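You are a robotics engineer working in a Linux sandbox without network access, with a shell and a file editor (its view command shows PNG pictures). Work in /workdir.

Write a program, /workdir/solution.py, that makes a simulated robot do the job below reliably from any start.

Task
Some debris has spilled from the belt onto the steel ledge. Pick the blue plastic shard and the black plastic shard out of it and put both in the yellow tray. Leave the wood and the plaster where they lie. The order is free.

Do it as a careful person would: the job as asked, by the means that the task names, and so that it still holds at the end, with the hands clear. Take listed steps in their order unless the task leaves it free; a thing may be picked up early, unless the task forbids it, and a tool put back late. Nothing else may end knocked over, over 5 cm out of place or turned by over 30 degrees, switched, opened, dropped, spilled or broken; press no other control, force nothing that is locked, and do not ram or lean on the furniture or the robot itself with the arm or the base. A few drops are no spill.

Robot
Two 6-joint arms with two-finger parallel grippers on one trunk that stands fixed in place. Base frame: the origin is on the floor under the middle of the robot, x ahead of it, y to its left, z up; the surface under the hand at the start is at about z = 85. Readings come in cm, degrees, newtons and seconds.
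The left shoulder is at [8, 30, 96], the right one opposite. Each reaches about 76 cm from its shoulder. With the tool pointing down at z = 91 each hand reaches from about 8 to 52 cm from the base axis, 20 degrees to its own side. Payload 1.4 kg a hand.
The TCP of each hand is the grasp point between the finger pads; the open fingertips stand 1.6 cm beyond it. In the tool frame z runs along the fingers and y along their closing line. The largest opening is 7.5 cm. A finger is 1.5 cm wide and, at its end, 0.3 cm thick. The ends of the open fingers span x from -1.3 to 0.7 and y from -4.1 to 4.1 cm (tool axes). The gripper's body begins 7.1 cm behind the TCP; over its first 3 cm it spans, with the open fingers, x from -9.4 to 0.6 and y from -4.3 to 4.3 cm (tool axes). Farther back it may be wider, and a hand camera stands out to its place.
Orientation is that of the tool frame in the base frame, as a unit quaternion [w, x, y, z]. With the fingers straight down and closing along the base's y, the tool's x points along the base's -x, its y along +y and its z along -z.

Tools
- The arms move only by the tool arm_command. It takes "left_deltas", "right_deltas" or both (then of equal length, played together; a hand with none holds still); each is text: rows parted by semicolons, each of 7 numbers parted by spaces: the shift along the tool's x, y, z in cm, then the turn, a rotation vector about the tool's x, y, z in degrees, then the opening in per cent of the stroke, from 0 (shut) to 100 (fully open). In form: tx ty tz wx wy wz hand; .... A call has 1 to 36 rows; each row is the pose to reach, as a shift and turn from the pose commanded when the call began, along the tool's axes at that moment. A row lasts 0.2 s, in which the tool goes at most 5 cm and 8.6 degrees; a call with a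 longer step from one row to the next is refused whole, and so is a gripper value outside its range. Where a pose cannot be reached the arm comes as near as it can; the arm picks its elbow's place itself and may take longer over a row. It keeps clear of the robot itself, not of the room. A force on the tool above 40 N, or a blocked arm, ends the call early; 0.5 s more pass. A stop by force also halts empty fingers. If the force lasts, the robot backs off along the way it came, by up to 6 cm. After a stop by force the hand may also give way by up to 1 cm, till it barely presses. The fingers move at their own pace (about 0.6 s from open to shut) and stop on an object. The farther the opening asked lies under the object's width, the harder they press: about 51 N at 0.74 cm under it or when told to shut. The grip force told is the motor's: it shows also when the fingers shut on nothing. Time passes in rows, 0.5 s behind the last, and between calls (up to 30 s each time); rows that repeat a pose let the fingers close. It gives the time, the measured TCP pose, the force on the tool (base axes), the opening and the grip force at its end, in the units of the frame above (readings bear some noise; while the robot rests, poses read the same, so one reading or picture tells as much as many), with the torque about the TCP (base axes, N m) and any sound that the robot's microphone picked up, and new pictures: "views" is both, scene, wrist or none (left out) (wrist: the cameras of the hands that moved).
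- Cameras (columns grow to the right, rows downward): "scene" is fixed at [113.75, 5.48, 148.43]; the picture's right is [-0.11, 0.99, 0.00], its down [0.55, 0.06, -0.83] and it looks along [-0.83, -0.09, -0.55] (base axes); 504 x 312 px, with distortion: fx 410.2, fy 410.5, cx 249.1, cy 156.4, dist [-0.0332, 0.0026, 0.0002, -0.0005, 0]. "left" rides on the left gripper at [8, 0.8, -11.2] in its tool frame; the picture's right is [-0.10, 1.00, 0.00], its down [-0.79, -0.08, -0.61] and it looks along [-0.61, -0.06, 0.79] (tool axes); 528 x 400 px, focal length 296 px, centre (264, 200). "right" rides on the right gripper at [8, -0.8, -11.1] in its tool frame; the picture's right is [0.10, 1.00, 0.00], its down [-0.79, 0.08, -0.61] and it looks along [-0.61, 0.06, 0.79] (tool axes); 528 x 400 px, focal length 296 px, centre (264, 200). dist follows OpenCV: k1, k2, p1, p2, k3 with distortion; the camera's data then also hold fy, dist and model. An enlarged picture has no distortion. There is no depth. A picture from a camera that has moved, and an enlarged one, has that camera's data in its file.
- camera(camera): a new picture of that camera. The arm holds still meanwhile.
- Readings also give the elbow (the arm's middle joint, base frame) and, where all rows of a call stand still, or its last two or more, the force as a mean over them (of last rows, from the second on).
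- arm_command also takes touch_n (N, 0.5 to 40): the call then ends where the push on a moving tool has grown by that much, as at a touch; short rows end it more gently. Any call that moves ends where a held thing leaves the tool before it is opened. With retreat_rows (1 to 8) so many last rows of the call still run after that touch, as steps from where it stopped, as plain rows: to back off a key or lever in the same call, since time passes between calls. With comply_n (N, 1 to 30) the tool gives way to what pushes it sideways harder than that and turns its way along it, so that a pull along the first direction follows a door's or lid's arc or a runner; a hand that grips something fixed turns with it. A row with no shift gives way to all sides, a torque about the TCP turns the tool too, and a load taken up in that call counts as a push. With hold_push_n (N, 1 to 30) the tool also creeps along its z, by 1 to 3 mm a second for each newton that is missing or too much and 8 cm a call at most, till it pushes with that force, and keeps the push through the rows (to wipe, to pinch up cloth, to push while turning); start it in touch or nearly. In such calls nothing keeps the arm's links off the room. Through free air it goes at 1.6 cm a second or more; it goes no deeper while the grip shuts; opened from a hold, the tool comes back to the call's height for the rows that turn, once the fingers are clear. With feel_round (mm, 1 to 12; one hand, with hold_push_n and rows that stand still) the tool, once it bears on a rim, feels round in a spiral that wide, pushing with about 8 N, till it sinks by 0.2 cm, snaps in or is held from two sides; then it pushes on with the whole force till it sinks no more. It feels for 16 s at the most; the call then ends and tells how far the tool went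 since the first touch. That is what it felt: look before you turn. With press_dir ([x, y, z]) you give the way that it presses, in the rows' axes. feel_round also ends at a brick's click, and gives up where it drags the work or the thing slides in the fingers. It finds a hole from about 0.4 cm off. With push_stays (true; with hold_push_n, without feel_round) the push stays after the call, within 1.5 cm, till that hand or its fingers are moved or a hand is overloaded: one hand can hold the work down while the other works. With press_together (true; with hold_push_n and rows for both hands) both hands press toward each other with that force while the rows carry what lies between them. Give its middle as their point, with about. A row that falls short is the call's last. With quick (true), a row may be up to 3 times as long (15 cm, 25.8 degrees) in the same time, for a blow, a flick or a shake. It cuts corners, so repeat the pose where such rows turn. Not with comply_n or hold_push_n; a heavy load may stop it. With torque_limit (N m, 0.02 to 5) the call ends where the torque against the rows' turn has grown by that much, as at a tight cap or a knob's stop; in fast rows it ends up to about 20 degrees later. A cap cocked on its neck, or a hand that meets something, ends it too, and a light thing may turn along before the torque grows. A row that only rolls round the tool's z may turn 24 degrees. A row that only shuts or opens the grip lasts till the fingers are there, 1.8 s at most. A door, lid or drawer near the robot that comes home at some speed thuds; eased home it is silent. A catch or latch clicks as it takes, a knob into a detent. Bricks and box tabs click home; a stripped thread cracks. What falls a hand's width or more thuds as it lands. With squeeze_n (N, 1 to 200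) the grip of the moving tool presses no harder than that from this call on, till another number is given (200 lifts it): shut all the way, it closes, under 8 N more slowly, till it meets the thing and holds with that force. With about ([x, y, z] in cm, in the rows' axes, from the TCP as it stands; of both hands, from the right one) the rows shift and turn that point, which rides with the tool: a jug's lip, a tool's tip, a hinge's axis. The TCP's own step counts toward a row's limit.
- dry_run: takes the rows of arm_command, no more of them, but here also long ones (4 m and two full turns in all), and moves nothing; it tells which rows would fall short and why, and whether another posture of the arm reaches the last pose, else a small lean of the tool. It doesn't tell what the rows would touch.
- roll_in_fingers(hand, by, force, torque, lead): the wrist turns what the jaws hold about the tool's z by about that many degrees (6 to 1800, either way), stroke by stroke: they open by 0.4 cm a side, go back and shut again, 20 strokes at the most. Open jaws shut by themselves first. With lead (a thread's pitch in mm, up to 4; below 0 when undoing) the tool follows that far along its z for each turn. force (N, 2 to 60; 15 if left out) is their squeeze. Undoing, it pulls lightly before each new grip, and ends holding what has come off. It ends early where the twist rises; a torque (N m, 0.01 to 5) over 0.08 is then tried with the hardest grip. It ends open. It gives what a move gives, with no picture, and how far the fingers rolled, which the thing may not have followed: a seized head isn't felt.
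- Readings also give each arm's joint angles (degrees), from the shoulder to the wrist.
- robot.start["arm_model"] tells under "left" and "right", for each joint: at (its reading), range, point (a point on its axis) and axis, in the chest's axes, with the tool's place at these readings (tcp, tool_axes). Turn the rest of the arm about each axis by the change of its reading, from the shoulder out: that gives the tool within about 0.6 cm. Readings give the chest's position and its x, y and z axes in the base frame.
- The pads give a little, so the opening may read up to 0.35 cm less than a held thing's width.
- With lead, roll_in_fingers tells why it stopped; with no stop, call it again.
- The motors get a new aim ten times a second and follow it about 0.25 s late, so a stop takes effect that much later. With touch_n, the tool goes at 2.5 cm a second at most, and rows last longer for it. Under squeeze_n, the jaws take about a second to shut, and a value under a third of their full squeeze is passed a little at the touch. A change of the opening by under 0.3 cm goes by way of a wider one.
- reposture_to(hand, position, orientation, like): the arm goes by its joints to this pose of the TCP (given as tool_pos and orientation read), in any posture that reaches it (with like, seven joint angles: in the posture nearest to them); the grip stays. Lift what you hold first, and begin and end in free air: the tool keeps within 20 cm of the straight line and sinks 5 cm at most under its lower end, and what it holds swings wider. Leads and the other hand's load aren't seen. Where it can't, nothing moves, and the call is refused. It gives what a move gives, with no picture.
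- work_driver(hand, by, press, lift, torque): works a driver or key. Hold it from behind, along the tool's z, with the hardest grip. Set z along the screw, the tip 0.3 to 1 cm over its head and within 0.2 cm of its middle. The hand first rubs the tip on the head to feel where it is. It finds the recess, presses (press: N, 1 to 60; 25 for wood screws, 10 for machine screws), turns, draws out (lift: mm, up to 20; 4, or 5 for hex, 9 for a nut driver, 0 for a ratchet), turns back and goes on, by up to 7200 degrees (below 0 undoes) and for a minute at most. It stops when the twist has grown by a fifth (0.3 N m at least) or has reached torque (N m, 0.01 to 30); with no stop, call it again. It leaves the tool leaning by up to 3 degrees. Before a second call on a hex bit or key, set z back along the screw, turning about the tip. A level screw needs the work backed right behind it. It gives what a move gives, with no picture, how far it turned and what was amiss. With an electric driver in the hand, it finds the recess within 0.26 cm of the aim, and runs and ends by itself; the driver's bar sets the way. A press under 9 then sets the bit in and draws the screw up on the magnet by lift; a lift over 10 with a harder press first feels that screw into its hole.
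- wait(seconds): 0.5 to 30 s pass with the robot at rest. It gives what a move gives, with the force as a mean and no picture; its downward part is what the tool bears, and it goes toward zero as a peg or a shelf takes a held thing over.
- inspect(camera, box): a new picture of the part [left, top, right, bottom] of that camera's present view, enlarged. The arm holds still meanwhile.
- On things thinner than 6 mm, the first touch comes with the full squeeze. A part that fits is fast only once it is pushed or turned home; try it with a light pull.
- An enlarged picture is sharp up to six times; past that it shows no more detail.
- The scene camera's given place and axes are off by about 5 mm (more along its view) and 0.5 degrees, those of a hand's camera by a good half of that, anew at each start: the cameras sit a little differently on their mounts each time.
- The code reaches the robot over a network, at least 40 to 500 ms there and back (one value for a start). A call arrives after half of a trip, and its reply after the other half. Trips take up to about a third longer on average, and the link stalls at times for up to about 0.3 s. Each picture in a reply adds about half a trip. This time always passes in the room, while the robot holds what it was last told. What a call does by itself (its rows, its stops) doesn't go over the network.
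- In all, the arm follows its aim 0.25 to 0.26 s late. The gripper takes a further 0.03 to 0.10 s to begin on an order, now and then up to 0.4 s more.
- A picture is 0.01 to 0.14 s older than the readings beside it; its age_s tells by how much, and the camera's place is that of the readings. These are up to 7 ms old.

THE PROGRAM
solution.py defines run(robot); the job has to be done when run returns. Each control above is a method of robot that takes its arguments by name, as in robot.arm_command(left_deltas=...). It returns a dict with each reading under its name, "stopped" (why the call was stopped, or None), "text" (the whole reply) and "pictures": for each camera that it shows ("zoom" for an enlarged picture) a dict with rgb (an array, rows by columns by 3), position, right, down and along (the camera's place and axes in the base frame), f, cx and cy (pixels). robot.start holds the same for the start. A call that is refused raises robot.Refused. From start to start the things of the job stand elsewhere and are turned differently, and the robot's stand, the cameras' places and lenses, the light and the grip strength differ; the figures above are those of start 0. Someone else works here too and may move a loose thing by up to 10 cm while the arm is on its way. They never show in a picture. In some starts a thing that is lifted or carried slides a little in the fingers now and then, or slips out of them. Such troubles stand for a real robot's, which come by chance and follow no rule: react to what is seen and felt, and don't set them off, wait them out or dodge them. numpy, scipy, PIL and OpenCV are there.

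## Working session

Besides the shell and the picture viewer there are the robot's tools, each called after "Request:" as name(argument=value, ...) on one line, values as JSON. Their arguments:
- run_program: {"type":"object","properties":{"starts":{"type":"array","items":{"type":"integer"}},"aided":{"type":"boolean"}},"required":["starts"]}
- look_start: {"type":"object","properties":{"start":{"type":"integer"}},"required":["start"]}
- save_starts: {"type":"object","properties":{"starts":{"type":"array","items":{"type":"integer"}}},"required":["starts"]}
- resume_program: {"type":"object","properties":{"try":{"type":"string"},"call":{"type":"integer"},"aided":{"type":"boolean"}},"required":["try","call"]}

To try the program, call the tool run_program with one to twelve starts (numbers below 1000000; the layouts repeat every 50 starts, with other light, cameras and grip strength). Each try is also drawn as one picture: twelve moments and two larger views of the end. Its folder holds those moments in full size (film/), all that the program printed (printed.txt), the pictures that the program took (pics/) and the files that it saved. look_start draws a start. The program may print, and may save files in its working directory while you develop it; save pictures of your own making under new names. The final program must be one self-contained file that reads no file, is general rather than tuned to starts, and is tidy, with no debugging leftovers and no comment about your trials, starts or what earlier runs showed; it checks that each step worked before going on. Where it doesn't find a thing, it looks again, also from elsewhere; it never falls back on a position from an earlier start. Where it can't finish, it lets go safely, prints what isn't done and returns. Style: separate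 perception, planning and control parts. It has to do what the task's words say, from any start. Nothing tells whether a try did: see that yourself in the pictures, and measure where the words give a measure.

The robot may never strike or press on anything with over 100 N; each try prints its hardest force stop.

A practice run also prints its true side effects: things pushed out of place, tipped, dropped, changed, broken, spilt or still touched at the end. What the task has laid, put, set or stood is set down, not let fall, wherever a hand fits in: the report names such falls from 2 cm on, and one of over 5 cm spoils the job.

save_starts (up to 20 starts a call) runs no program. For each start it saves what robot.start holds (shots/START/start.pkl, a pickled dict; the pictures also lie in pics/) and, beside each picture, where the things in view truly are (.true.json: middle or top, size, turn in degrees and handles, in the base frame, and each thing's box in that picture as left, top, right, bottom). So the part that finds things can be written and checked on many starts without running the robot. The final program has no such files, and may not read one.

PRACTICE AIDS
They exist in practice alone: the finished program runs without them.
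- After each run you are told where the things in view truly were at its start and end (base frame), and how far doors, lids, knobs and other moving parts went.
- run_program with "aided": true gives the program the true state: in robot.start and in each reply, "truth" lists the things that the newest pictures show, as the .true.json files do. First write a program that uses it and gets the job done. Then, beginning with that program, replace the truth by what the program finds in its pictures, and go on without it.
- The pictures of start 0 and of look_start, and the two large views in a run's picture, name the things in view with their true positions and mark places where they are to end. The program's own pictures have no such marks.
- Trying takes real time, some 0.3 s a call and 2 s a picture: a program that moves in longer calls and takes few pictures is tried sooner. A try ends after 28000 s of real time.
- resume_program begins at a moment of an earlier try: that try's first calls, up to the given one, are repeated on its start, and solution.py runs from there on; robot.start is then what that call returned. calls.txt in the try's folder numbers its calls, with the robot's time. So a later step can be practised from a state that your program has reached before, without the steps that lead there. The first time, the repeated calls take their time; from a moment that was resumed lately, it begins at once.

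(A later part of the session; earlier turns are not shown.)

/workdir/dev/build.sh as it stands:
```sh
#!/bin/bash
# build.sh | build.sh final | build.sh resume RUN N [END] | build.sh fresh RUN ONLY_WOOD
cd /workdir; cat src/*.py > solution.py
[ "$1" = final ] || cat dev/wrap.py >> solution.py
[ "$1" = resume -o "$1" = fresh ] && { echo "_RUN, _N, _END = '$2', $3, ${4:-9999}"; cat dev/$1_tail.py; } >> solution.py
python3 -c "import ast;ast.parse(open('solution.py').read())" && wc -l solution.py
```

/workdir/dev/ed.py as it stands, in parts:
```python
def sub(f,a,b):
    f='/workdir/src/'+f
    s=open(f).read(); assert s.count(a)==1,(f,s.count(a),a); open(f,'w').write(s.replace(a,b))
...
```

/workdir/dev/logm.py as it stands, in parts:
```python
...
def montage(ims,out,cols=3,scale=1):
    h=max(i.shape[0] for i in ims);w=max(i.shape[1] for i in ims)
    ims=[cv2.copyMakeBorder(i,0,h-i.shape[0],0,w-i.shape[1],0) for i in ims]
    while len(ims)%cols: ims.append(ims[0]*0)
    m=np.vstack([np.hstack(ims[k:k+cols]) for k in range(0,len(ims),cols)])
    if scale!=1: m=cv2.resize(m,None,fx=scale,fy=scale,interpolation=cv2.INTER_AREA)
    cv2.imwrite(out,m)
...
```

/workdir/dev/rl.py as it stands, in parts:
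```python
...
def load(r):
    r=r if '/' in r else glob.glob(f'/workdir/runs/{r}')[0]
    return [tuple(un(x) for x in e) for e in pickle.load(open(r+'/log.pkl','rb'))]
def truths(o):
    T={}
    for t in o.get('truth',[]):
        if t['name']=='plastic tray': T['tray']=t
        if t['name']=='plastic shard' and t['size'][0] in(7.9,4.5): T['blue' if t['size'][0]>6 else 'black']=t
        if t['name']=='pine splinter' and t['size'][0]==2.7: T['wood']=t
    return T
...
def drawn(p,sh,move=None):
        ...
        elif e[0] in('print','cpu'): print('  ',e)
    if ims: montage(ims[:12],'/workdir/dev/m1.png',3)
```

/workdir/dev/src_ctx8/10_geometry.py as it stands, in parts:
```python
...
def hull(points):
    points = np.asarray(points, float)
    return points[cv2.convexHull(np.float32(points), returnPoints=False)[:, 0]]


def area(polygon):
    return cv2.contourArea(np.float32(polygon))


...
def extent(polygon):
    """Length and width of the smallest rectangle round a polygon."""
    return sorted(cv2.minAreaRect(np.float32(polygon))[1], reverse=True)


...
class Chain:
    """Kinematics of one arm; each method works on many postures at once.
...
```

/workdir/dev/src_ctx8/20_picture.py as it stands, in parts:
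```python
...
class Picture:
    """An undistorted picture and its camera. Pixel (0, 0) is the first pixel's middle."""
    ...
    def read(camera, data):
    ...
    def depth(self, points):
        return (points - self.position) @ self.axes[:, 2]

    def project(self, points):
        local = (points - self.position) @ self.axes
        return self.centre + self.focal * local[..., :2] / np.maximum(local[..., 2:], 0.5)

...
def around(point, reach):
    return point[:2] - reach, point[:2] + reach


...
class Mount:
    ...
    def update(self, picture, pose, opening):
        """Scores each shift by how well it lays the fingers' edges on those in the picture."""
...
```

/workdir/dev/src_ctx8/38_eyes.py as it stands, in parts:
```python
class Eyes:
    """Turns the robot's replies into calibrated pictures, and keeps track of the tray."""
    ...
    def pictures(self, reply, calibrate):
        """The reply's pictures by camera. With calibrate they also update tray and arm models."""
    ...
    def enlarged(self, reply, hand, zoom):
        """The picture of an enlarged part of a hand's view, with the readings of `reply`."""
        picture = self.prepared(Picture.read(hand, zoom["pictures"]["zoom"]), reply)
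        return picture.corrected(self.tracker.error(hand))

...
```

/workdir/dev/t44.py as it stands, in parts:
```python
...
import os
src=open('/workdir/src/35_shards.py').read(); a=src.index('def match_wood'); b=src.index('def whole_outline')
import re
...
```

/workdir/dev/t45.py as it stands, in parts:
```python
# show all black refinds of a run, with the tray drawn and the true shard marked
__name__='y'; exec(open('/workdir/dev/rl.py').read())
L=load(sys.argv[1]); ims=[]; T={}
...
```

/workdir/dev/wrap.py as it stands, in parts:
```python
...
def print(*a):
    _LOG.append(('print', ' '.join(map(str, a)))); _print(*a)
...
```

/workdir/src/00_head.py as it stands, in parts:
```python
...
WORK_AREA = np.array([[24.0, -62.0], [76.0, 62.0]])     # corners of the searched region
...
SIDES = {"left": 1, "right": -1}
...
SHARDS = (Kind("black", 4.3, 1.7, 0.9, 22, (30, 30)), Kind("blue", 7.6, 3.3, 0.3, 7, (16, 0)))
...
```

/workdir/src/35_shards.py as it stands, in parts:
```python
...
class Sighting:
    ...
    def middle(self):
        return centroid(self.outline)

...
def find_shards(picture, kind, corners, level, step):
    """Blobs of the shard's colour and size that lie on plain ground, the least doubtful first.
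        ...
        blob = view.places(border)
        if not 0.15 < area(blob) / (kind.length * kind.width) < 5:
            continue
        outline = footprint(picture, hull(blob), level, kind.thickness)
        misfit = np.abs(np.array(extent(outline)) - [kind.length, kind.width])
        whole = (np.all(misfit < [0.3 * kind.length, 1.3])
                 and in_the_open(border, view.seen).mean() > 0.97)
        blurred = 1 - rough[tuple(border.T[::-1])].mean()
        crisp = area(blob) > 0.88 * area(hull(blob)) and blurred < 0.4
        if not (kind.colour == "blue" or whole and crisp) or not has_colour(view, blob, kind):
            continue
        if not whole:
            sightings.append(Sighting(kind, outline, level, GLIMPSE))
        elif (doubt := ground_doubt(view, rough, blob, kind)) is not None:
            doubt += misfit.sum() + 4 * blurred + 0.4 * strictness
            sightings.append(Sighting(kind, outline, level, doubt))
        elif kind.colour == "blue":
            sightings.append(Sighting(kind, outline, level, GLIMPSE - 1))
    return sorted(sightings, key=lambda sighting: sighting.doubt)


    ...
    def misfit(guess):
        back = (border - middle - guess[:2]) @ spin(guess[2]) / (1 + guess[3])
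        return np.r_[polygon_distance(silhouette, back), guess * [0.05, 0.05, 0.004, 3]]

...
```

```bash
cd /workdir; python3 dev/t38.py 032_start85 22 | cut -c1-260; cp dev/m2.png /tmp/a.png; python3 dev/t38.py 032_start135 16 | cut -c1-260; python3 -c "
import cv2,numpy as np
a=cv2.imread('/tmp/a.png');b=cv2.imread('/workdir/dev/m2.png');cv2.imwrite('/workdir/dev/m2.png',np.r_[a,b])"
```

```text
0 scene:  [m0 area 9.5] [m1 area 1.2 ext[4.4 1.9] open1.00 cvx0.90 rough0.83 colTrue g2.0845986988004688] [m2 area 1.0 ext[3.9 1.5] open1.00 cvx0.93 rough0.87 colTrue g2.1789667892522084] [m3 area 0.6 ext[3.  1.1] open1.00 cvx0.89 rough0.51 colTrue g2.45383884
5 scene:  [m0 area 11.0] [m1 area 1.1 ext[4.2 1.9] open1.00 cvx0.90 rough0.82 colTrue g2.04686328471932] [m2 area 0.9 ext[4.  1.3] open1.00 cvx0.94 rough0.91 colTrue g2.174769310371657] [m3 area 0.6 ext[3.1 1.1] open1.00 cvx0.89 rough0.53 colTrue g2.4298126714
7 scene:  [m0 area 9.5] [m1 area 1.1 ext[4.3 1.9] open1.00 cvx0.90 rough0.80 colTrue g2.0579808107629916] [m2 area 0.9 ext[4.  1.3] open1.00 cvx0.93 rough0.92 colTrue g2.1974549978430065] [m3 area 0.6 ext[3.1 1.1] open1.00 cvx0.88 rough0.54 colTrue g2.43863617
9 scene:  [m0 area 9.6] [m1 area 1.1 ext[4.3 1.9] open1.00 cvx0.90 rough0.80 colTrue g2.0536041259982962] [m2 area 0.9 ext[3.9 1.4] open1.00 cvx0.93 rough0.94 colTrue g2.197984535030939] [m3 area 0.6 ext[3.  1.1] open1.00 cvx0.89 rough0.51 colTrue g2.470976810
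12 scene:  [m0 area 9.2] [m1 area 1.1 ext[4.3 1.9] open1.00 cvx0.88 rough0.82 colTrue g2.0299171150322137] [m2 area 0.9 ext[3.9 1.3] open1.00 cvx0.94 rough0.93 colTrue g2.185942896450232] [m3 area 0.6 ext[2.9 1.1] open1.00 cvx0.89 rough0.54 colTrue g2.50054252
12 right:  [m0 area 4.0 ext[12.   3.1] open1.00 cvx0.62 rough0.79 colTrue g1.8858664687765212] [m1 area 1.7 ext[4.8 1.7] open1.00 cvx0.89 rough0.77 colTrue g1.9116370467311823] [m2 area 1.5 ext[4.6 1.5] open1.00 cvx0.89 rough0.79 colTrue g1.9877758977597115] [
14 scene:  [m0 area 9.1] [m1 area 1.1 ext[4.2 1.9] open1.00 cvx0.89 rough0.83 colTrue g2.0621142487942894] [m2 area 0.9 ext[4.  1.4] open1.00 cvx0.94 rough0.92 colTrue g2.16768060093813] [m3 area 0.6 ext[3. 1.] open1.00 cvx0.90 rough0.51 colTrue g2.46366942062
16 scene:  [m0 area 9.0] [m1 area 1.1 ext[4.3 1.8] open1.00 cvx0.90 rough0.86 colTrue g2.106059838552648] [m2 area 0.9 ext[3.9 1.4] open1.00 cvx0.93 rough0.90 colTrue g2.197737226054908] [m3 area 0.5 ext[2.9 1. ] open1.00 cvx0.88 rough0.52 colTrue g2.475472092
18 scene:  [m0 area 8.9] [m1 area 1.1 ext[4.3 1.8] open1.00 cvx0.91 rough0.83 colTrue g2.076654125270749] [m2 area 0.9 ext[3.9 1.4] open1.00 cvx0.93 rough0.95 colTrue g2.186102663212762] [m3 area 0.5 ext[2.7 1.1] open1.00 cvx0.90 rough0.52 colTrue g2.549155184
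18 right:  [m0 area 14.5] [m1 area 2.0 ext[6.6 2.4] open1.00 cvx0.77 rough0.74 colTrue g2.4664198381190707] [m2 area 1.3 ext[4.2 1.9] open1.00 cvx0.90 rough0.78 colTrue g2.4913928987832747] [m3 area 0.8 ext[2.9 1.6] open1.00 cvx0.86 rough0.58 colTrue g2.748068
21 scene:  [m0 area 9.1] [m1 area 1.0 ext[4.1 1.7] open1.00 cvx0.91 rough0.87 colTrue g2.2948813019874112] [m2 area 0.9 ext[4.  1.3] open1.00 cvx0.94 rough0.84 colTrue g2.33902651566033] [m3 area 0.3 ext[1.2 0.9] open1.00 cvx0.94 rough0.59 colTrue gNone]
21 right:  [m0 area 9.5] [m1 area 2.1 ext[4.8 1.8] open1.00 cvx0.89 rough0.90 colTrue g2.445888418207396] [m2 area 1.8 ext[4.3 1.8] open1.00 cvx0.90 rough0.89 colTrue g2.4303822820185084] [m3 area 1.3 ext[4.8 2.8] open1.00 cvx0.90 rough0.76 colTrue g2.74224510
0 scene:  [m0 area 7.3] [m1 area 1.0 ext[3.8 2. ] open1.00 cvx0.86 rough0.69 colTrue g1.760741044717401] [m2 area 0.5 ext[1.9 1.4] open1.00 cvx0.93 rough0.10 colTrue g2.3856199403544416]
5 scene:  [m0 area 7.0] [m1 area 0.9 ext[3.7 2. ] open1.00 cvx0.86 rough0.71 colTrue g1.77818148274329] [m2 area 0.5 ext[1.9 1.3] open1.00 cvx0.94 rough0.24 colTrue g2.451804788397622]
7 scene:  [m0 area 7.0] [m1 area 0.9 ext[3.6 2. ] open1.00 cvx0.88 rough0.68 colTrue g1.7780049909845919] [m2 area 0.5 ext[1.9 1.4] open1.00 cvx0.93 rough0.22 colTrue g2.3861312340865592]
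9 scene:  [m0 area 6.9] [m1 area 0.9 ext[3.7 2. ] open1.00 cvx0.87 rough0.68 colTrue g1.7953808554693587] [m2 area 0.5 ext[1.9 1.4] open1.00 cvx0.93 rough0.13 colTrue g2.3842351467586296]
12 scene:  [m0 area 7.0] [m1 area 0.9 ext[3.6 2. ] open1.00 cvx0.88 rough0.69 colTrue g1.7797672618187113] [m2 area 0.5 ext[1.9 1.3] open1.00 cvx0.96 rough0.20 colTrue g2.3791379609127845]
12 right:  [m0 area 3.8 ext[11.5  3. ] open1.00 cvx0.64 rough0.62 colFalse g1.587497817834605] [m0 area 0.0] [m1 area 1.5 ext[4.5 1.6] open1.00 cvx0.90 rough0.77 colFalse g1.4960645646768873] [m2 area 1.3 ext[4.3 1.3] open1.00 cvx0.90 rough0.67 colFalse g1.586
14 scene:  [m0 area 7.0] [m1 area 0.9 ext[3.6 2. ] open1.00 cvx0.86 rough0.69 colTrue g1.787376437552373] [m2 area 0.5 ext[1.9 1.3] open1.00 cvx0.95 rough0.17 colTrue g2.427787474370166]
14 right:  [m0 area 6.4]
16 scene:  [m0 area 7.0] [m1 area 1.0 ext[3.6 2.1] open1.00 cvx0.87 rough0.68 colTrue g1.7781954330768683] [m2 area 0.5 ext[1.9 1.5] open1.00 cvx0.91 rough0.16 colTrue g2.3576468957644474]
```

View /workdir/dev/m2.png

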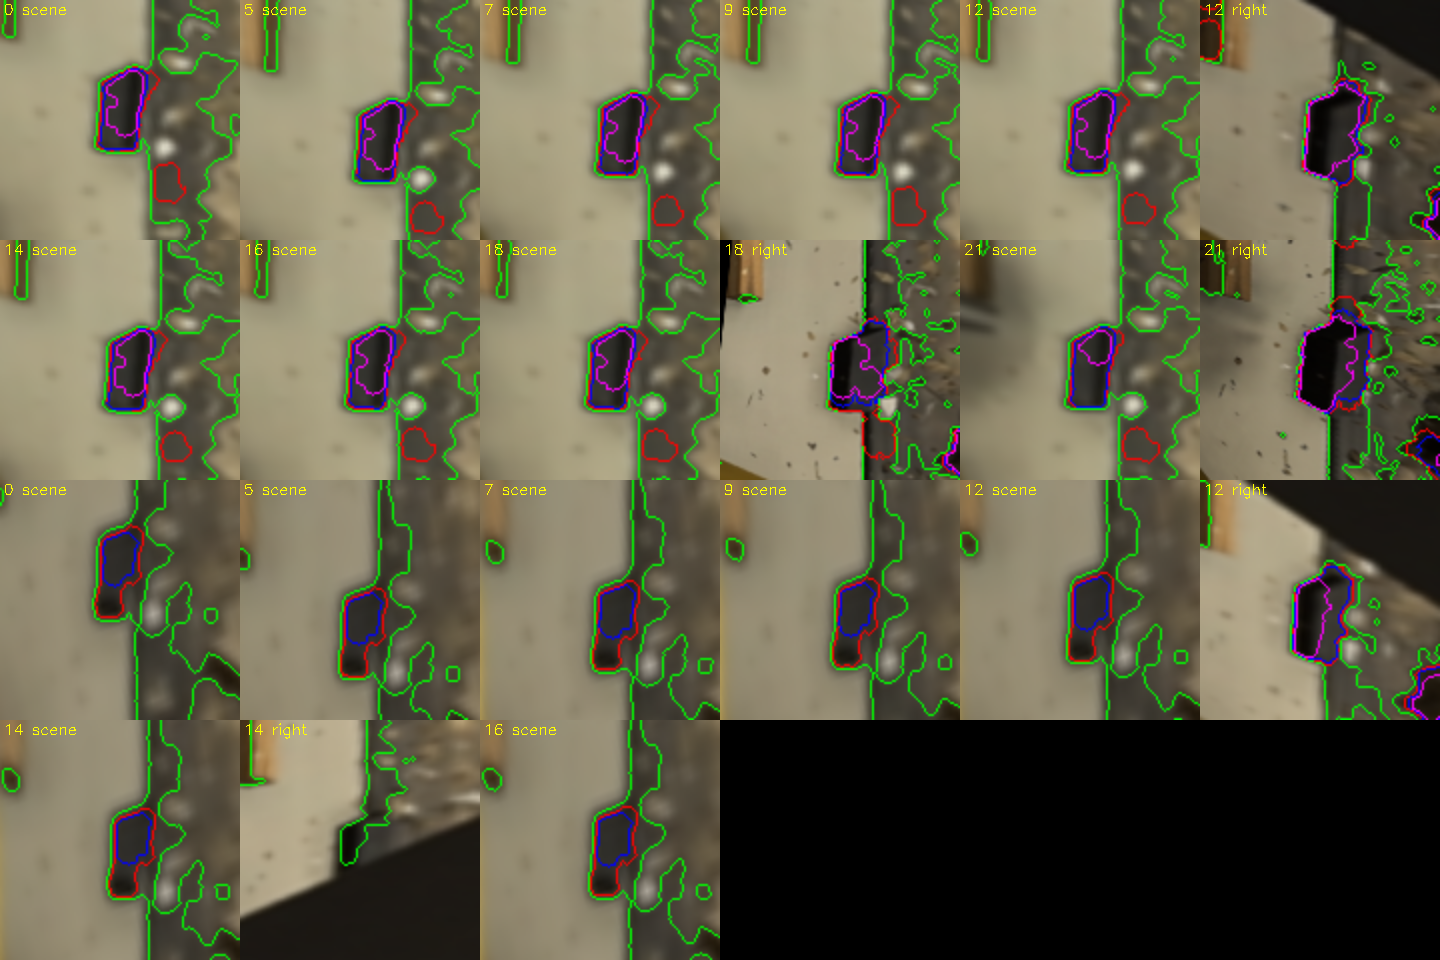

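```bash
cd /workdir; cat > solution.py <<'EOF'
import numpy as np, pickle
def run(robot):
    s=robot.start; p=s['pictures']['scene']
    c=np.array([t['centre'] for t in s['truth'] if t['name']=='plastic shard' and t['size'][0]==4.5][0])
    A=np.array([p['right'],p['down'],p['along']]); l=A@(c-p['position']); px=np.array([p['cx'],p['cy']])+p['f']*l[:2]/l[2]
    out=[s]
    for r in (24,40):
        out.append(robot.inspect(camera='scene',box=[int(px[0]-r),int(px[1]-.8*r),int(px[0]+r),int(px[1]+.8*r)]))
    pickle.dump([dict(o) for o in out],open('zoom.pkl','wb'))
EOF
```

```text
(no output)
```

Request:
run_program(starts=[35,85,135,185,235,285], aided=true)

```text
start 35: the program ran to its end; ended at 0 s after 2 calls; force stops 0; side effects: none; picture: runs/033_start35/film.png
truly, at the start (base frame, cm): plastic shard middle [55.5, 22.1, 85.1], turned -140.0 degrees; plastic tray middle [46.9, -6.0, 88.7], turned -92.0 degrees; plastic shard middle [64.8, -26.9, 85.4], turned 98.0 degrees; chipboard chip middle [45.0, -30.8, 85.4], turned -90.0 degrees; pine stick middle [44.0, 36.0, 85.4], turned -50.0 degrees; pine splinter middle [53.7, 21.1, 85.5], turned -147.0 degrees; plywood chip middle [59.0, -33.9, 85.6], turned -90.0 degrees; small plasterboard piece middle [59.0, 39.0, 85.4], turned -90.0 degrees; pine splinter middle [74.9, 45.7, 85.2], turned -90.0 degrees; weathered splinter middle [77.0, -39.3, 86.5], turned -117.0 degrees; weathered offcut middle [78.9, -21.8, 85.7], turned -136.0 degrees; chipboard piece middle [79.7, -38.3, 85.6], turned -66.0 degrees; chipboard chip middle [74.8, -53.8, 86.8], turned -130.0 degrees
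truly, at the end (base frame, cm): plastic shard middle [55.5, 22.1, 85.1], turned -140.0 degrees; plastic tray middle [46.9, -6.0, 88.7], turned -92.0 degrees; plastic shard middle [64.8, -26.9, 85.4], turned 98.0 degrees; chipboard chip middle [45.0, -30.8, 85.4], turned -90.0 degrees; pine stick middle [44.0, 36.0, 85.4], turned -50.0 degrees; pine splinter middle [53.7, 21.1, 85.5], turned -147.0 degrees; plywood chip middle [59.0, -33.9, 85.6], turned -90.0 degrees; small plasterboard piece middle [59.0, 39.0, 85.4], turned -90.0 degrees; pine splinter middle [74.9, 45.7, 85.2], turned -90.0 degrees; weathered splinter middle [77.0, -39.3, 86.5], turned -117.0 degrees; weathered offcut middle [78.9, -21.8, 85.7], turned -136.0 degrees; chipboard piece middle [79.7, -38.3, 85.6], turned -66.0 degrees; chipboard chip middle [74.8, -53.8, 86.8], turned -130.0 degrees

start 85: the program ran to its end; ended at 0 s after 2 calls; force stops 0; side effects: none; picture: runs/033_start85/film.png
truly, at the start (base frame, cm): plastic shard middle [55.5, 22.1, 85.1], turned -140.0 degrees; plastic tray middle [46.9, -6.0, 88.7], turned -92.0 degrees; plastic shard middle [64.8, -26.9, 85.4], turned 98.0 degrees; chipboard chip middle [45.0, -30.8, 85.4], turned -90.0 degrees; pine stick middle [44.0, 36.0, 85.4], turned -50.0 degrees; pine splinter middle [53.7, 21.1, 85.5], turned -147.0 degrees; plywood chip middle [59.0, -33.9, 85.6], turned -90.0 degrees; small plasterboard piece middle [59.0, 39.0, 85.4], turned -90.0 degrees; pine splinter middle [76.2, 28.8, 85.2], turned -66.0 degrees; pine splinter middle [75.7, 22.8, 85.3], turned -48.0 degrees; pine splinter middle [74.9, 45.7, 85.2], turned -90.0 degrees; pine splinter middle [75.8, 15.0, 85.3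], turned -34.0 degrees; weathered offcut middle [78.9, -21.8, 85.7], turned -136.0 degrees; pine splinter middle [80.4, 33.0, 85.2], turned -38.0 degrees; chipboard chip middle [74.8, -53.8, 86.8], turned -130.0 degrees; pine splinter middle [81.1, 42.7, 85.3], turned -95.0 degrees
truly, at the end (base frame, cm): plastic shard middle [55.5, 22.1, 85.1], turned -140.0 degrees; plastic tray middle [46.9, -6.0, 88.7], turned -92.0 degrees; plastic shard middle [64.8, -26.9, 85.4], turned 98.0 degrees; chipboard chip middle [45.0, -30.8, 85.4], turned -90.0 degrees; pine stick middle [44.0, 36.0, 85.4], turned -50.0 degrees; pine splinter middle [53.7, 21.1, 85.5], turned -147.0 degrees; plywood chip middle [59.0, -33.9, 85.6], turned -90.0 degrees; small plasterboard piece middle [59.0, 39.0, 85.4], turned -90.0 degrees; pine splinter middle [76.2, 28.8, 85.2], turned -66.0 degrees; pine splinter middle [75.7, 22.8, 85.3], turned -48.0 degrees; pine splinter middle [74.9, 45.7, 85.2], turned -90.0 degrees; pine splinter middle [75.8, 15.0, 85.3], turned -34.0 degrees; weathered offcut middle [78.9, -21.8, 85.7], turned -136.0 degrees; pine splinter middle [80.4, 33.0, 85.2], turned -38.0 degrees; chipboard chip middle [74.8, -53.8, 86.8], turned -130.0 degrees; pine splinter middle [81.1, 42.7, 85.3], turned -95.0 degrees

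start 135: the program ran to its end; ended at 1 s after 2 calls; force stops 0; side effects: none; picture: runs/033_start135/film.png
truly, at the start (base frame, cm): plastic shard middle [55.5, 22.1, 85.1], turned -140.0 degrees; plastic tray middle [46.9, -6.0, 88.7], turned -92.0 degrees; plastic shard middle [64.8, -26.9, 85.4], turned 98.0 degrees; chipboard chip middle [45.0, -30.8, 85.4], turned -90.0 degrees; pine stick middle [44.0, 36.0, 85.4], turned -50.0 degrees; pine splinter middle [53.7, 21.1, 85.5], turned -147.0 degrees; plywood chip middle [59.0, -33.9, 85.6], turned -90.0 degrees; pine splinter middle [75.7, 22.8, 85.3], turned -48.0 degrees; pine splinter middle [74.9, 45.7, 85.2], turned -90.0 degrees; weathered splinter middle [77.0, -39.3, 86.5], turned -117.0 degrees; pine splinter middle [75.8, 15.0, 85.3], turned -34.0 degrees; weathered offcut middle [78.9, -21.8, 85.7], turned -136.0 degrees; pine splinter middle [80.8, -25.2, 86.7], turned -158.0 degrees; chipboard piece middle [79.7, -38.3, 85.6], turned -66.0 degrees; chipboard chip middle [74.8, -53.8, 86.8], turned -130.0 degrees; pine splinter middle [80.8, -40.5, 86.5], turned -127.0 degrees
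truly, at the end (base frame, cm): plastic shard middle [55.5, 22.1, 85.1], turned -140.0 degrees; plastic tray middle [46.9, -6.0, 88.7], turned -92.0 degrees; plastic shard middle [64.8, -26.9, 85.4], turned 98.0 degrees; chipboard chip middle [45.0, -30.8, 85.4], turned -90.0 degrees; pine stick middle [44.0, 36.0, 85.4], turned -50.0 degrees; pine splinter middle [53.7, 21.1, 85.5], turned -147.0 degrees; plywood chip middle [59.0, -33.9, 85.6], turned -90.0 degrees; pine splinter middle [75.7, 22.8, 85.3], turned -48.0 degrees; pine splinter middle [74.9, 45.7, 85.2], turned -90.0 degrees; weathered splinter middle [77.0, -39.3, 86.5], turned -117.0 degrees; pine splinter middle [75.8, 15.0, 85.3], turned -34.0 degrees; weathered offcut middle [78.9, -21.8, 85.7], turned -136.0 degrees; plaster lump middle [79.6, -29.9, 85.4], turned -155.0 degrees; plaster lump middle [79.1, -21.0, 86.9], turned -62.0 degrees; pine splinter middle [80.8, -25.2, 86.7], turned -158.0 degrees; chipboard piece middle [79.7, -38.3, 85.6], turned -66.0 degrees

start 185: the program ran to its end; ended at 0 s after 2 calls; force stops 0; side effects: none; picture: runs/033_start185/film.png
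truly, at the start (base frame, cm): plastic shard middle [55.5, 22.1, 85.1], turned -140.0 degrees; plastic tray middle [46.9, -6.0, 88.7], turned -92.0 degrees; plastic shard middle [64.8, -26.9, 85.4], turned 98.0 degrees; chipboard chip middle [45.0, -30.8, 85.4], turned -90.0 degrees; pine stick middle [44.0, 36.0, 85.4], turned -50.0 degrees; pine splinter middle [53.7, 21.1, 85.5], turned -147.0 degrees; plywood chip middle [59.0, -33.9, 85.6], turned -90.0 degrees; small plasterboard piece middle [59.0, 39.0, 85.4], turned -90.0 degrees; pine splinter middle [76.2, 28.8, 85.2], turned -66.0 degrees; pine splinter middle [75.7, 22.8, 85.3], turned -48.0 degrees; pine splinter middle [74.9, 45.7, 85.2], turned -90.0 degrees; pine splinter middle [75.8, 15.0, 85.3], turned -34.0 degrees; weathered offcut middle [78.9, -21.8, 85.7], turned -136.0 degrees; pine splinter middle [80.4, 33.0, 85.2], turned -38.0 degrees; chipboard chip middle [74.8, -53.8, 86.8], turned -130.0 degrees; pine splinter middle [81.1, 42.7, 85.3], turned -95.0 degrees
truly, at the end (base frame, cm): plastic shard middle [55.5, 22.1, 85.1], turned -140.0 degrees; plastic tray middle [46.9, -6.0, 88.7], turned -92.0 degrees; plastic shard middle [64.8, -26.9, 85.4], turned 98.0 degrees; chipboard chip middle [45.0, -30.8, 85.4], turned -90.0 degrees; pine stick middle [44.0, 36.0, 85.4], turned -50.0 degrees; pine splinter middle [53.7, 21.1, 85.5], turned -147.0 degrees; plywood chip middle [59.0, -33.9, 85.6], turned -90.0 degrees; small plasterboard piece middle [59.0, 39.0, 85.4], turned -90.0 degrees; pine splinter middle [76.2, 28.8, 85.2], turned -66.0 degrees; pine splinter middle [75.7, 22.8, 85.3], turned -48.0 degrees; pine splinter middle [74.9, 45.7, 85.2], turned -90.0 degrees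; pine splinter middle [75.8, 15.0, 85.3], turned -34.0 degrees; weathered offcut middle [78.9, -21.8, 85.7], turned -136.0 degrees; pine splinter middle [80.4, 33.0, 85.2], turned -38.0 degrees; chipboard chip middle [74.8, -53.8, 86.8], turned -130.0 degrees; pine splinter middle [81.1, 42.7, 85.3], turned -95.0 degrees

start 235: the program ran to its end; ended at 1 s after 2 calls; force stops 0; side effects: none; picture: runs/033_start235/film.png
truly, at the start (base frame, cm): plastic shard middle [55.5, 22.1, 85.1], turned -140.0 degrees; plastic tray middle [46.9, -6.0, 88.7], turned -92.0 degrees; plastic shard middle [64.8, -26.9, 85.4], turned 98.0 degrees; chipboard chip middle [45.0, -30.8, 85.4], turned -90.0 degrees; pine stick middle [44.0, 36.0, 85.4], turned -50.0 degrees; pine splinter middle [53.7, 21.1, 85.5], turned -147.0 degrees; plywood chip middle [59.0, -33.9, 85.6], turned -90.0 degrees; small plasterboard piece middle [59.0, 39.0, 85.4], turned -90.0 degrees; pine splinter middle [76.2, 28.8, 85.2], turned -66.0 degrees; pine splinter middle [75.7, 22.8, 85.3], turned -48.0 degrees; pine splinter middle [74.9, 45.7, 85.2], turned -90.0 degrees; pine splinter middle [75.8, 15.0, 85.3], turned -34.0 degrees; weathered offcut middle [78.9, -21.8, 85.7], turned -136.0 degrees; pine splinter middle [80.4, 33.0, 85.2], turned -38.0 degrees; plaster lump middle [79.1, -21.0, 86.9], turned -62.0 degrees; pine splinter middle [80.8, -25.2, 86.7], turned -158.0 degrees
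truly, at the end (base frame, cm): plastic shard middle [55.5, 22.1, 85.1], turned -140.0 degrees; plastic tray middle [46.9, -6.0, 88.7], turned -92.0 degrees; plastic shard middle [64.8, -26.9, 85.4], turned 98.0 degrees; chipboard chip middle [45.0, -30.8, 85.4], turned -90.0 degrees; pine stick middle [44.0, 36.0, 85.4], turned -50.0 degrees; pine splinter middle [53.7, 21.1, 85.5], turned -147.0 degrees; plywood chip middle [59.0, -33.9, 85.6], turned -90.0 degrees; small plasterboard piece middle [59.0, 39.0, 85.4], turned -90.0 degrees; pine splinter middle [76.2, 28.8, 85.2], turned -66.0 degrees; pine splinter middle [75.7, 22.8, 85.3], turned -48.0 degrees; pine splinter middle [74.9, 45.7, 85.2], turned -90.0 degrees; pine splinter middle [75.8, 15.0, 85.3], turned -34.0 degrees; weathered offcut middle [78.9, -21.8, 85.7], turned -136.0 degrees; pine splinter middle [80.4, 33.0, 85.2], turned -38.0 degrees; plaster lump middle [79.1, -21.0, 86.9], turned -62.0 degrees; pine splinter middle [80.8, -25.2, 86.7], turned -158.0 degrees

start 285: the program ran to its end; ended at 0 s after 2 calls; force stops 0; side effects: none; picture: runs/033_start285/film.png
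truly, at the start (base frame, cm): plastic shard middle [55.5, 22.1, 85.1], turned -140.0 degrees; plastic tray middle [46.9, -6.0, 88.7], turned -92.0 degrees; plastic shard middle [64.8, -26.9, 85.4], turned 98.0 degrees; chipboard chip middle [45.0, -30.8, 85.4], turned -90.0 degrees; pine stick middle [44.0, 36.0, 85.4], turned -50.0 degrees; pine splinter middle [53.7, 21.1, 85.5], turned -147.0 degrees; plywood chip middle [59.0, -33.9, 85.6], turned -90.0 degrees; pine splinter middle [74.9, 45.7, 85.2], turned -90.0 degrees; weathered splinter middle [77.0, -39.3, 86.5], turned -117.0 degrees; pine splinter middle [75.8, 15.0, 85.3], turned -34.0 degrees; weathered offcut middle [78.9, -21.8, 85.7], turned -136.0 degrees; plaster lump middle [79.1, -21.0, 86.9], turned -62.0 degrees; pine splinter middle [80.8, -25.2, 86.7], turned -158.0 degrees; chipboard piece middle [79.7, -38.3, 85.6], turned -66.0 degrees; chipboard chip middle [74.8, -53.8, 86.8], turned -130.0 degrees; pine splinter middle [80.8, -40.5, 86.5], turned -127.0 degrees
truly, at the end (base frame, cm): plastic shard middle [55.5, 22.1, 85.1], turned -140.0 degrees; plastic tray middle [46.9, -6.0, 88.7], turned -92.0 degrees; plastic shard middle [64.8, -26.9, 85.4], turned 98.0 degrees; chipboard chip middle [45.0, -30.8, 85.4], turned -90.0 degrees; pine stick middle [44.0, 36.0, 85.4], turned -50.0 degrees; pine splinter middle [53.7, 21.1, 85.5], turned -147.0 degrees; plywood chip middle [59.0, -33.9, 85.6], turned -90.0 degrees; pine splinter middle [74.9, 45.7, 85.2], turned -90.0 degrees; weathered splinter middle [77.0, -39.3, 86.5], turned -117.0 degrees; pine splinter middle [75.8, 15.0, 85.3], turned -34.0 degrees; weathered offcut middle [78.9, -21.8, 85.7], turned -136.0 degrees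; plaster lump middle [79.1, -21.0, 86.9], turned -62.0 degrees; pine splinter middle [80.8, -25.2, 86.7], turned -158.0 degrees; chipboard piece middle [79.7, -38.3, 85.6], turned -66.0 degrees; chipboard chip middle [74.8, -53.8, 86.8], turned -130.0 degrees; pine splinter middle [80.8, -40.5, 86.5], turned -127.0 degrees
```

```bash
cd /workdir; dev/build.sh final; cat > dev/t46.py <<'EOF'
# black shard in enlarged scene pictures
__name__='y'; exec(open('/workdir/dev/rl.py').read())
ims=[]; kind=SHARDS[0]
for f in sorted(glob.glob('/workdir/runs/033*/zoom.pkl')):
    s,*Z=pickle.load(open(f,'rb')); eyes=Eyes({h:Chain(s,h) for h in SIDES}); c=np.array(truths(s)['black']['centre'])
    p0=eyes.pictures({**s,'pictures':{'scene':s['pictures']['scene']}},True)['scene']
    print(f,'plain',[(x.middle.round(1),round(x.doubt,1)) for x in find_shards(p0,kind,WORK_AREA,85,.1)])
    for z in Z:
        p=eyes.enlarged(s,'scene',z); F=find_shards(p,kind,around(c,7),85,.03)
        print('  ',p.rgb.shape,round(p.focal),[(x.middle.round(1),np.round(extent(x.outline),1),round(x.doubt,1)) for x in F])
        im=drawn(p,replace(F[0],clutter=np.zeros((0,2))) if F else None); ims.append(cv2.resize(im,(380,300)))
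montage(ims,'/workdir/dev/m1.png',4)
EOF
python3 dev/t46.py
```

```text
1928 solution.py
/workdir/runs/033_start135/zoom.pkl plain []
   (313, 504, 3) 2993 []
   (313, 504, 3) 1820 []
/workdir/runs/033_start185/zoom.pkl plain [(array([ 67. , -26.5]), 3.6), (array([ 67. , -26.5]), 4.7)]
   (313, 504, 3) 2955 [(array([ 66.8, -26.6]), array([4. , 1.7]), 3.5), (array([ 66.8, -26.6]), array([3.9, 1.6]), 4.1), (array([ 66.9, -26.6]), array([3.7, 1.5]), 5.7)]
   (313, 504, 3) 1757 [(array([ 66.8, -26.5]), array([4.1, 1.6]), 3.3), (array([ 66.8, -26.6]), array([3.8, 1.6]), 4.2), (array([ 66.9, -26.6]), array([3.7, 1.4]), 5.6)]
/workdir/runs/033_start235/zoom.pkl plain [(array([ 65.9, -27.3]), 4.6), (array([ 65.7, -27.3]), 5.2)]
   (313, 504, 3) 2630 [(array([ 65.4, -27.2]), array([4.1, 1.8]), 3.4), (array([ 65.4, -27.3]), array([3.8, 1.6]), 4.4), (array([ 65.5, -27.3]), array([3.7, 1.6]), 5.8)]
   (313, 504, 3) 1560 [(array([ 65.5, -27.3]), array([3.8, 1.8]), 4.3), (array([ 65.5, -27.3]), array([3.7, 1.8]), 5.6)]
/workdir/runs/033_start285/zoom.pkl plain [(array([ 65.6, -26.3]), 3.5), (array([ 65.6, -26.2]), 5.6)]
   (313, 504, 3) 3069 [(array([ 65.5, -26.6]), array([4.2, 1.6]), 3.1), (array([ 65.5, -26.5]), array([4.1, 1.6]), 3.7), (array([ 65.5, -26.5]), array([4.1, 1.5]), 4.9)]
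   (313, 504, 3) 1825 [(array([ 65.5, -26.5]), array([4.2, 1.6]), 3.1), (array([ 65.5, -26.5]), array([4.1, 1.6]), 3.7), (array([ 65.5, -26.4]), array([4.1, 1.5]), 5.0)]
/workdir/runs/033_start35/zoom.pkl plain [(array([ 65.1, -26.4]), 3.3), (array([ 65. , -26.3]), 4.1)]
   (313, 504, 3) 3308 [(array([ 64.9, -26.4]), array([4.3, 1.8]), 3.1), (array([ 64.8, -26.5]), array([3.9, 1.6]), 4.1), (array([ 64.9, -26.5]), array([3.6, 1.5]), 5.8)]
   (313, 504, 3) 1965 [(array([ 64.8, -26.3]), array([4.2, 1.6]), 3.0), (array([ 64.8, -26.5]), array([3.9, 1.5]), 4.2), (array([ 64.9, -26.5]), array([3.7, 1.5]), 5.5)]
/workdir/runs/033_start85/zoom.pkl plain [(array([ 66.8, -27. ]), 3.4), (array([ 66.6, -26.8]), 4.1)]
   (313, 504, 3) 2972 [(array([ 66.5, -27. ]), array([4. , 1.6]), 3.6), (array([ 66.5, -27. ]), array([3.9, 1.6]), 4.2), (array([ 66.5, -27.1]), array([3.7, 1.5]), 5.8)]
   (313, 504, 3) 1766 [(array([ 66.4, -26.9]), array([4.1, 1.6]), 3.3), (array([ 66.5, -27. ]), array([3.9, 1.6]), 4.2), (array([ 66.5, -27. ]), array([3.8, 1.5]), 5.4)]
```

View /workdir/dev/m1.png

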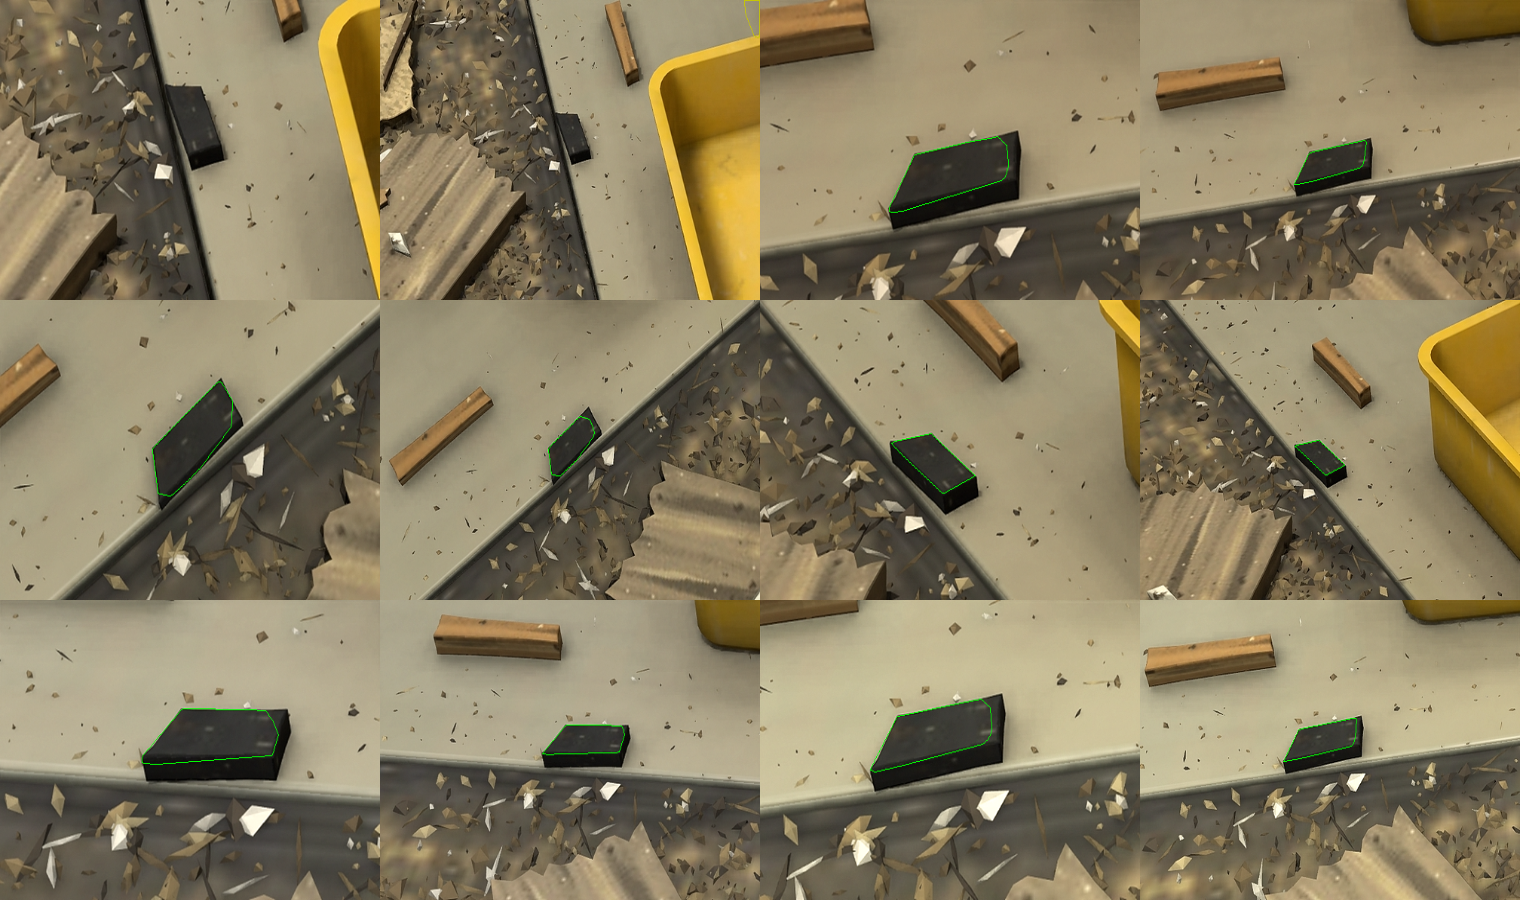

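```bash
cd /workdir; cat > /tmp/e1.py <<'EOF'
exec(open('/workdir/dev/ed.py').read())
sub('35_shards.py',"""        crisp = area(blob) > 0.88 * area(hull(blob)) and blurred < 0.4
""","""        ragged = 1 - area(blob) / area(hull(blob))
        crisp = ragged < 0.2 and blurred < 0.4
""")
sub('35_shards.py',"""            doubt += misfit.sum() + 4 * blurred + 0.4 * strictness
""","""            doubt += misfit.sum() + 4 * blurred + 0.4 * strictness
            doubt += 12 * max(ragged - 0.08, 0) * (kind.colour == "black")
""")
EOF
python3 /tmp/e1.py; cat > dev/t47.py <<'EOF'
# black shard by the belt: detection in every logged picture
__name__='y'; exec(open('/workdir/dev/rl.py').read())
import os
f='/workdir/dev/belt.pkl'; kind=SHARDS[0]
if not os.path.exists(f):
    P=[];R=[]
    for r in ('031_start35','032_start35','032_start85','032_start135'):
        L=load(r); eyes=Eyes({h:Chain(L[0][3],h) for h in SIDES}); T={}
        for e in L:
            if e[0]=='call':
                T.update(truths(e[3])); n=e[4]; c=np.array(T['black']['centre'])
                if c[0]<64: break
                if e[3].get('pictures') and 'zoom' not in e[3]['pictures'] and ('look_from' in e[1] or not n):
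                    for cam,p in eyes.pictures(e[3],n>0).items():
                        px=p.project(c)
                        if (px>15).all() and (px<np.array(p.rgb.shape[1::-1])-15).all() and not p.hidden[int(px[1]),int(px[0])] and p.depth(c)>2: P.append((r,n,'examine' in e[1] or np.linalg.norm(p.position-c)<27,vars(p),c))
            if e[0]=='study' and e[2].kind is kind: st=[vars(x) for x in e[1][:2]]+[e[1][2].middle]
            if e[0]=='refind' and e[1][1].kind is kind: R.append((r,n,st,vars(e[1][0]),e[1][1].outline,e[1][1].level,c))
    pickle.dump((P,R),open(f,'wb'))
P,R=pickle.load(open(f,'rb')); last=None
for r,n,ex,d,c in P:
    p=Picture(**d); ex=ex and p.camera!='scene'
    F=find_shards(p,kind,around(c,15),85,.05) if ex else find_shards(p,kind,WORK_AREA,85,.1)
    good=[s for s in F if np.linalg.norm(s.middle-c[:2])<3.5]; bad=[s for s in F if np.linalg.norm(s.middle-c[:2])>=3.5]
    if r!=last: print('\n',r,end=' '); last=r
    print(('E' if ex else p.camera[0])+str(n),f'{good[0].doubt:.1f}' if good else 'MISS',*[f'[{b.middle.round(0)}:{b.doubt:.1f}]' for b in bad[:2]],end=', ')
EOF
python3 dev/t47.py; (python3 dev/t14.py > /tmp/reg_new2.txt; echo; grep -c . /tmp/reg_new2.txt; for f in /tmp/reg_new.txt /tmp/reg_new2.txt; do grep black $f | grep -o MISS | wc -l; grep blue $f | grep -o MISS | wc -l; grep -o "\[[a-zA-Z][0-9]* \[[^]]*\]:[0-9.]*\]" $f | tr '\n' ' '; echo; done)
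```

```text
 031_start35 s0 3.4, s5 3.6, s7 3.6, s9 3.7, s12 3.4, r12 3.6, s14 3.5, s16 3.4, s19 3.5, l19 MISS, s21 3.5, s23 3.3, s26 3.4, r26 4.4, s28 3.4, r28 4.2, s30 3.3, s33 3.4, s35 3.3, s37 3.5, l37 MISS, s40 3.5, r40 MISS, s42 3.1, r42 4.3, s44 3.3, r44 MISS, s47 3.3, s49 3.3, s51 3.3, s54 3.2, r54 MISS, s56 3.3, r56 MISS, s58 3.3, s61 3.4, s75 3.4, s104 3.5, s107 3.6, l107 MISS, s109 3.4, s111 3.5, s114 3.4, r114 4.3, s116 3.2, r116 3.8, s118 3.3, 
 032_start35 s0 3.4, s5 3.6, s7 3.4, s9 3.5, s12 3.2, r12 3.9, s14 3.6, s16 3.6, s18 3.3, E18 4.6, s23 3.4, E23 4.2, s26 3.5, E26 4.3, s41 3.4, E41 4.5, s47 3.3, s69 3.4, s88 3.5, s114 3.5, l114 MISS, s118 3.2, E118 4.5, s123 3.3, E123 4.4, 
 032_start85 s0 3.7, s5 3.7, s7 3.7, s9 3.7, s12 3.8, r12 4.2, s14 3.7, s16 3.4, s18 3.4, E18 4.5, s41 MISS, E41 MISS, s43 MISS, E43 MISS, s45 MISS, E45 MISS, s47 MISS, E47 MISS, s49 MISS, E49 MISS, s51 MISS, E51 MISS, s54 MISS, l54 MISS, s56 MISS, s58 MISS, s61 MISS, r61 5.5, s63 MISS, r63 4.5, s65 MISS, s67 MISS, r67 5.3, s69 MISS, E69 MISS, s71 MISS, E71 MISS, s74 MISS, s76 MISS, s78 MISS, l78 MISS, s80 MISS, s82 MISS, s84 MISS, l84 MISS, s87 MISS, r87 MISS, s89 MISS, r89 MISS, s91 MISS, r91 MISS, s94 MISS, s118 MISS, s139 MISS, s166 MISS, l166 MISS, s169 MISS, s171 MISS, s173 MISS, s176 MISS, r176 3.5, s178 MISS, s180 MISS, s182 MISS, r182 5.2, s184 MISS, E184 4.8, s186 MISS, E186 MISS, s189 MISS, l189 MISS, s191 MISS, s193 MISS, s196 MISS, r196 5.0, s198 MISS, r198 4.5, s200 MISS, s202 MISS, r202 6.1, s204 MISS, E204 MISS, s206 MISS, E206 5.2, 
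 032_start135 s0 5.0, s5 5.0, s7 4.8, s9 5.0, s12 5.0, r12 MISS, s14 5.1, r14 MISS, s16 5.1, s19 5.2, l19 MISS, s21 5.0, s23 5.0, s26 5.0, r26 4.6, s28 4.9, r28 MISS, s30 4.9, s32 5.0, E32 4.4, 
18
22
1
[s3 [ 34. -14.]:1.5] [s3 [ 34. -14.]:1.8] [s5 [ 34. -14.]:1.7] [s5 [ 34. -14.]:1.8] [s7 [ 34. -14.]:1.4] [s7 [ 34. -14.]:1.9] [s10 [ 34. -15.]:1.5] [s10 [ 34. -15.]:1.7] [s12 [ 34. -14.]:1.5] [s12 [ 34. -14.]:1.6] [s14 [ 34. -14.]:1.4] [s14 [ 34. -14.]:1.8] [s45 [ 34. -14.]:1.5] [s45 [ 34. -14.]:1.7] [s65 [ 34. -14.]:1.4] [s65 [ 34. -14.]:1.9] [s86 [ 34. -14.]:1.3] [s86 [ 34. -14.]:1.9] [s111 [ 34. -14.]:1.4] [s111 [ 34. -14.]:1.9] [s114 [ 35. -14.]:1.4] [s114 [ 34. -14.]:1.8] 
22
1
[s3 [ 34. -14.]:2.6] [s3 [ 34. -14.]:2.7] [s5 [ 34. -14.]:2.6] [s5 [ 34. -14.]:2.9] [s7 [ 34. -14.]:2.6] [s7 [ 34. -14.]:2.7] [s10 [ 34. -15.]:2.5] [s10 [ 34. -15.]:2.7] [s12 [ 34. -14.]:2.4] [s12 [ 34. -14.]:2.7] [s14 [ 34. -14.]:2.4] [s14 [ 34. -14.]:2.6] [s45 [ 34. -14.]:2.5] [s45 [ 34. -14.]:2.7] [s65 [ 34. -14.]:2.6] [s65 [ 34. -14.]:2.7] [s86 [ 34. -14.]:2.5] [s86 [ 34. -14.]:2.7] [s111 [ 34. -14.]:2.6] [s111 [ 34. -14.]:2.7] [s114 [ 34. -14.]:2.6] [s114 [ 35. -14.]:2.6] 
```

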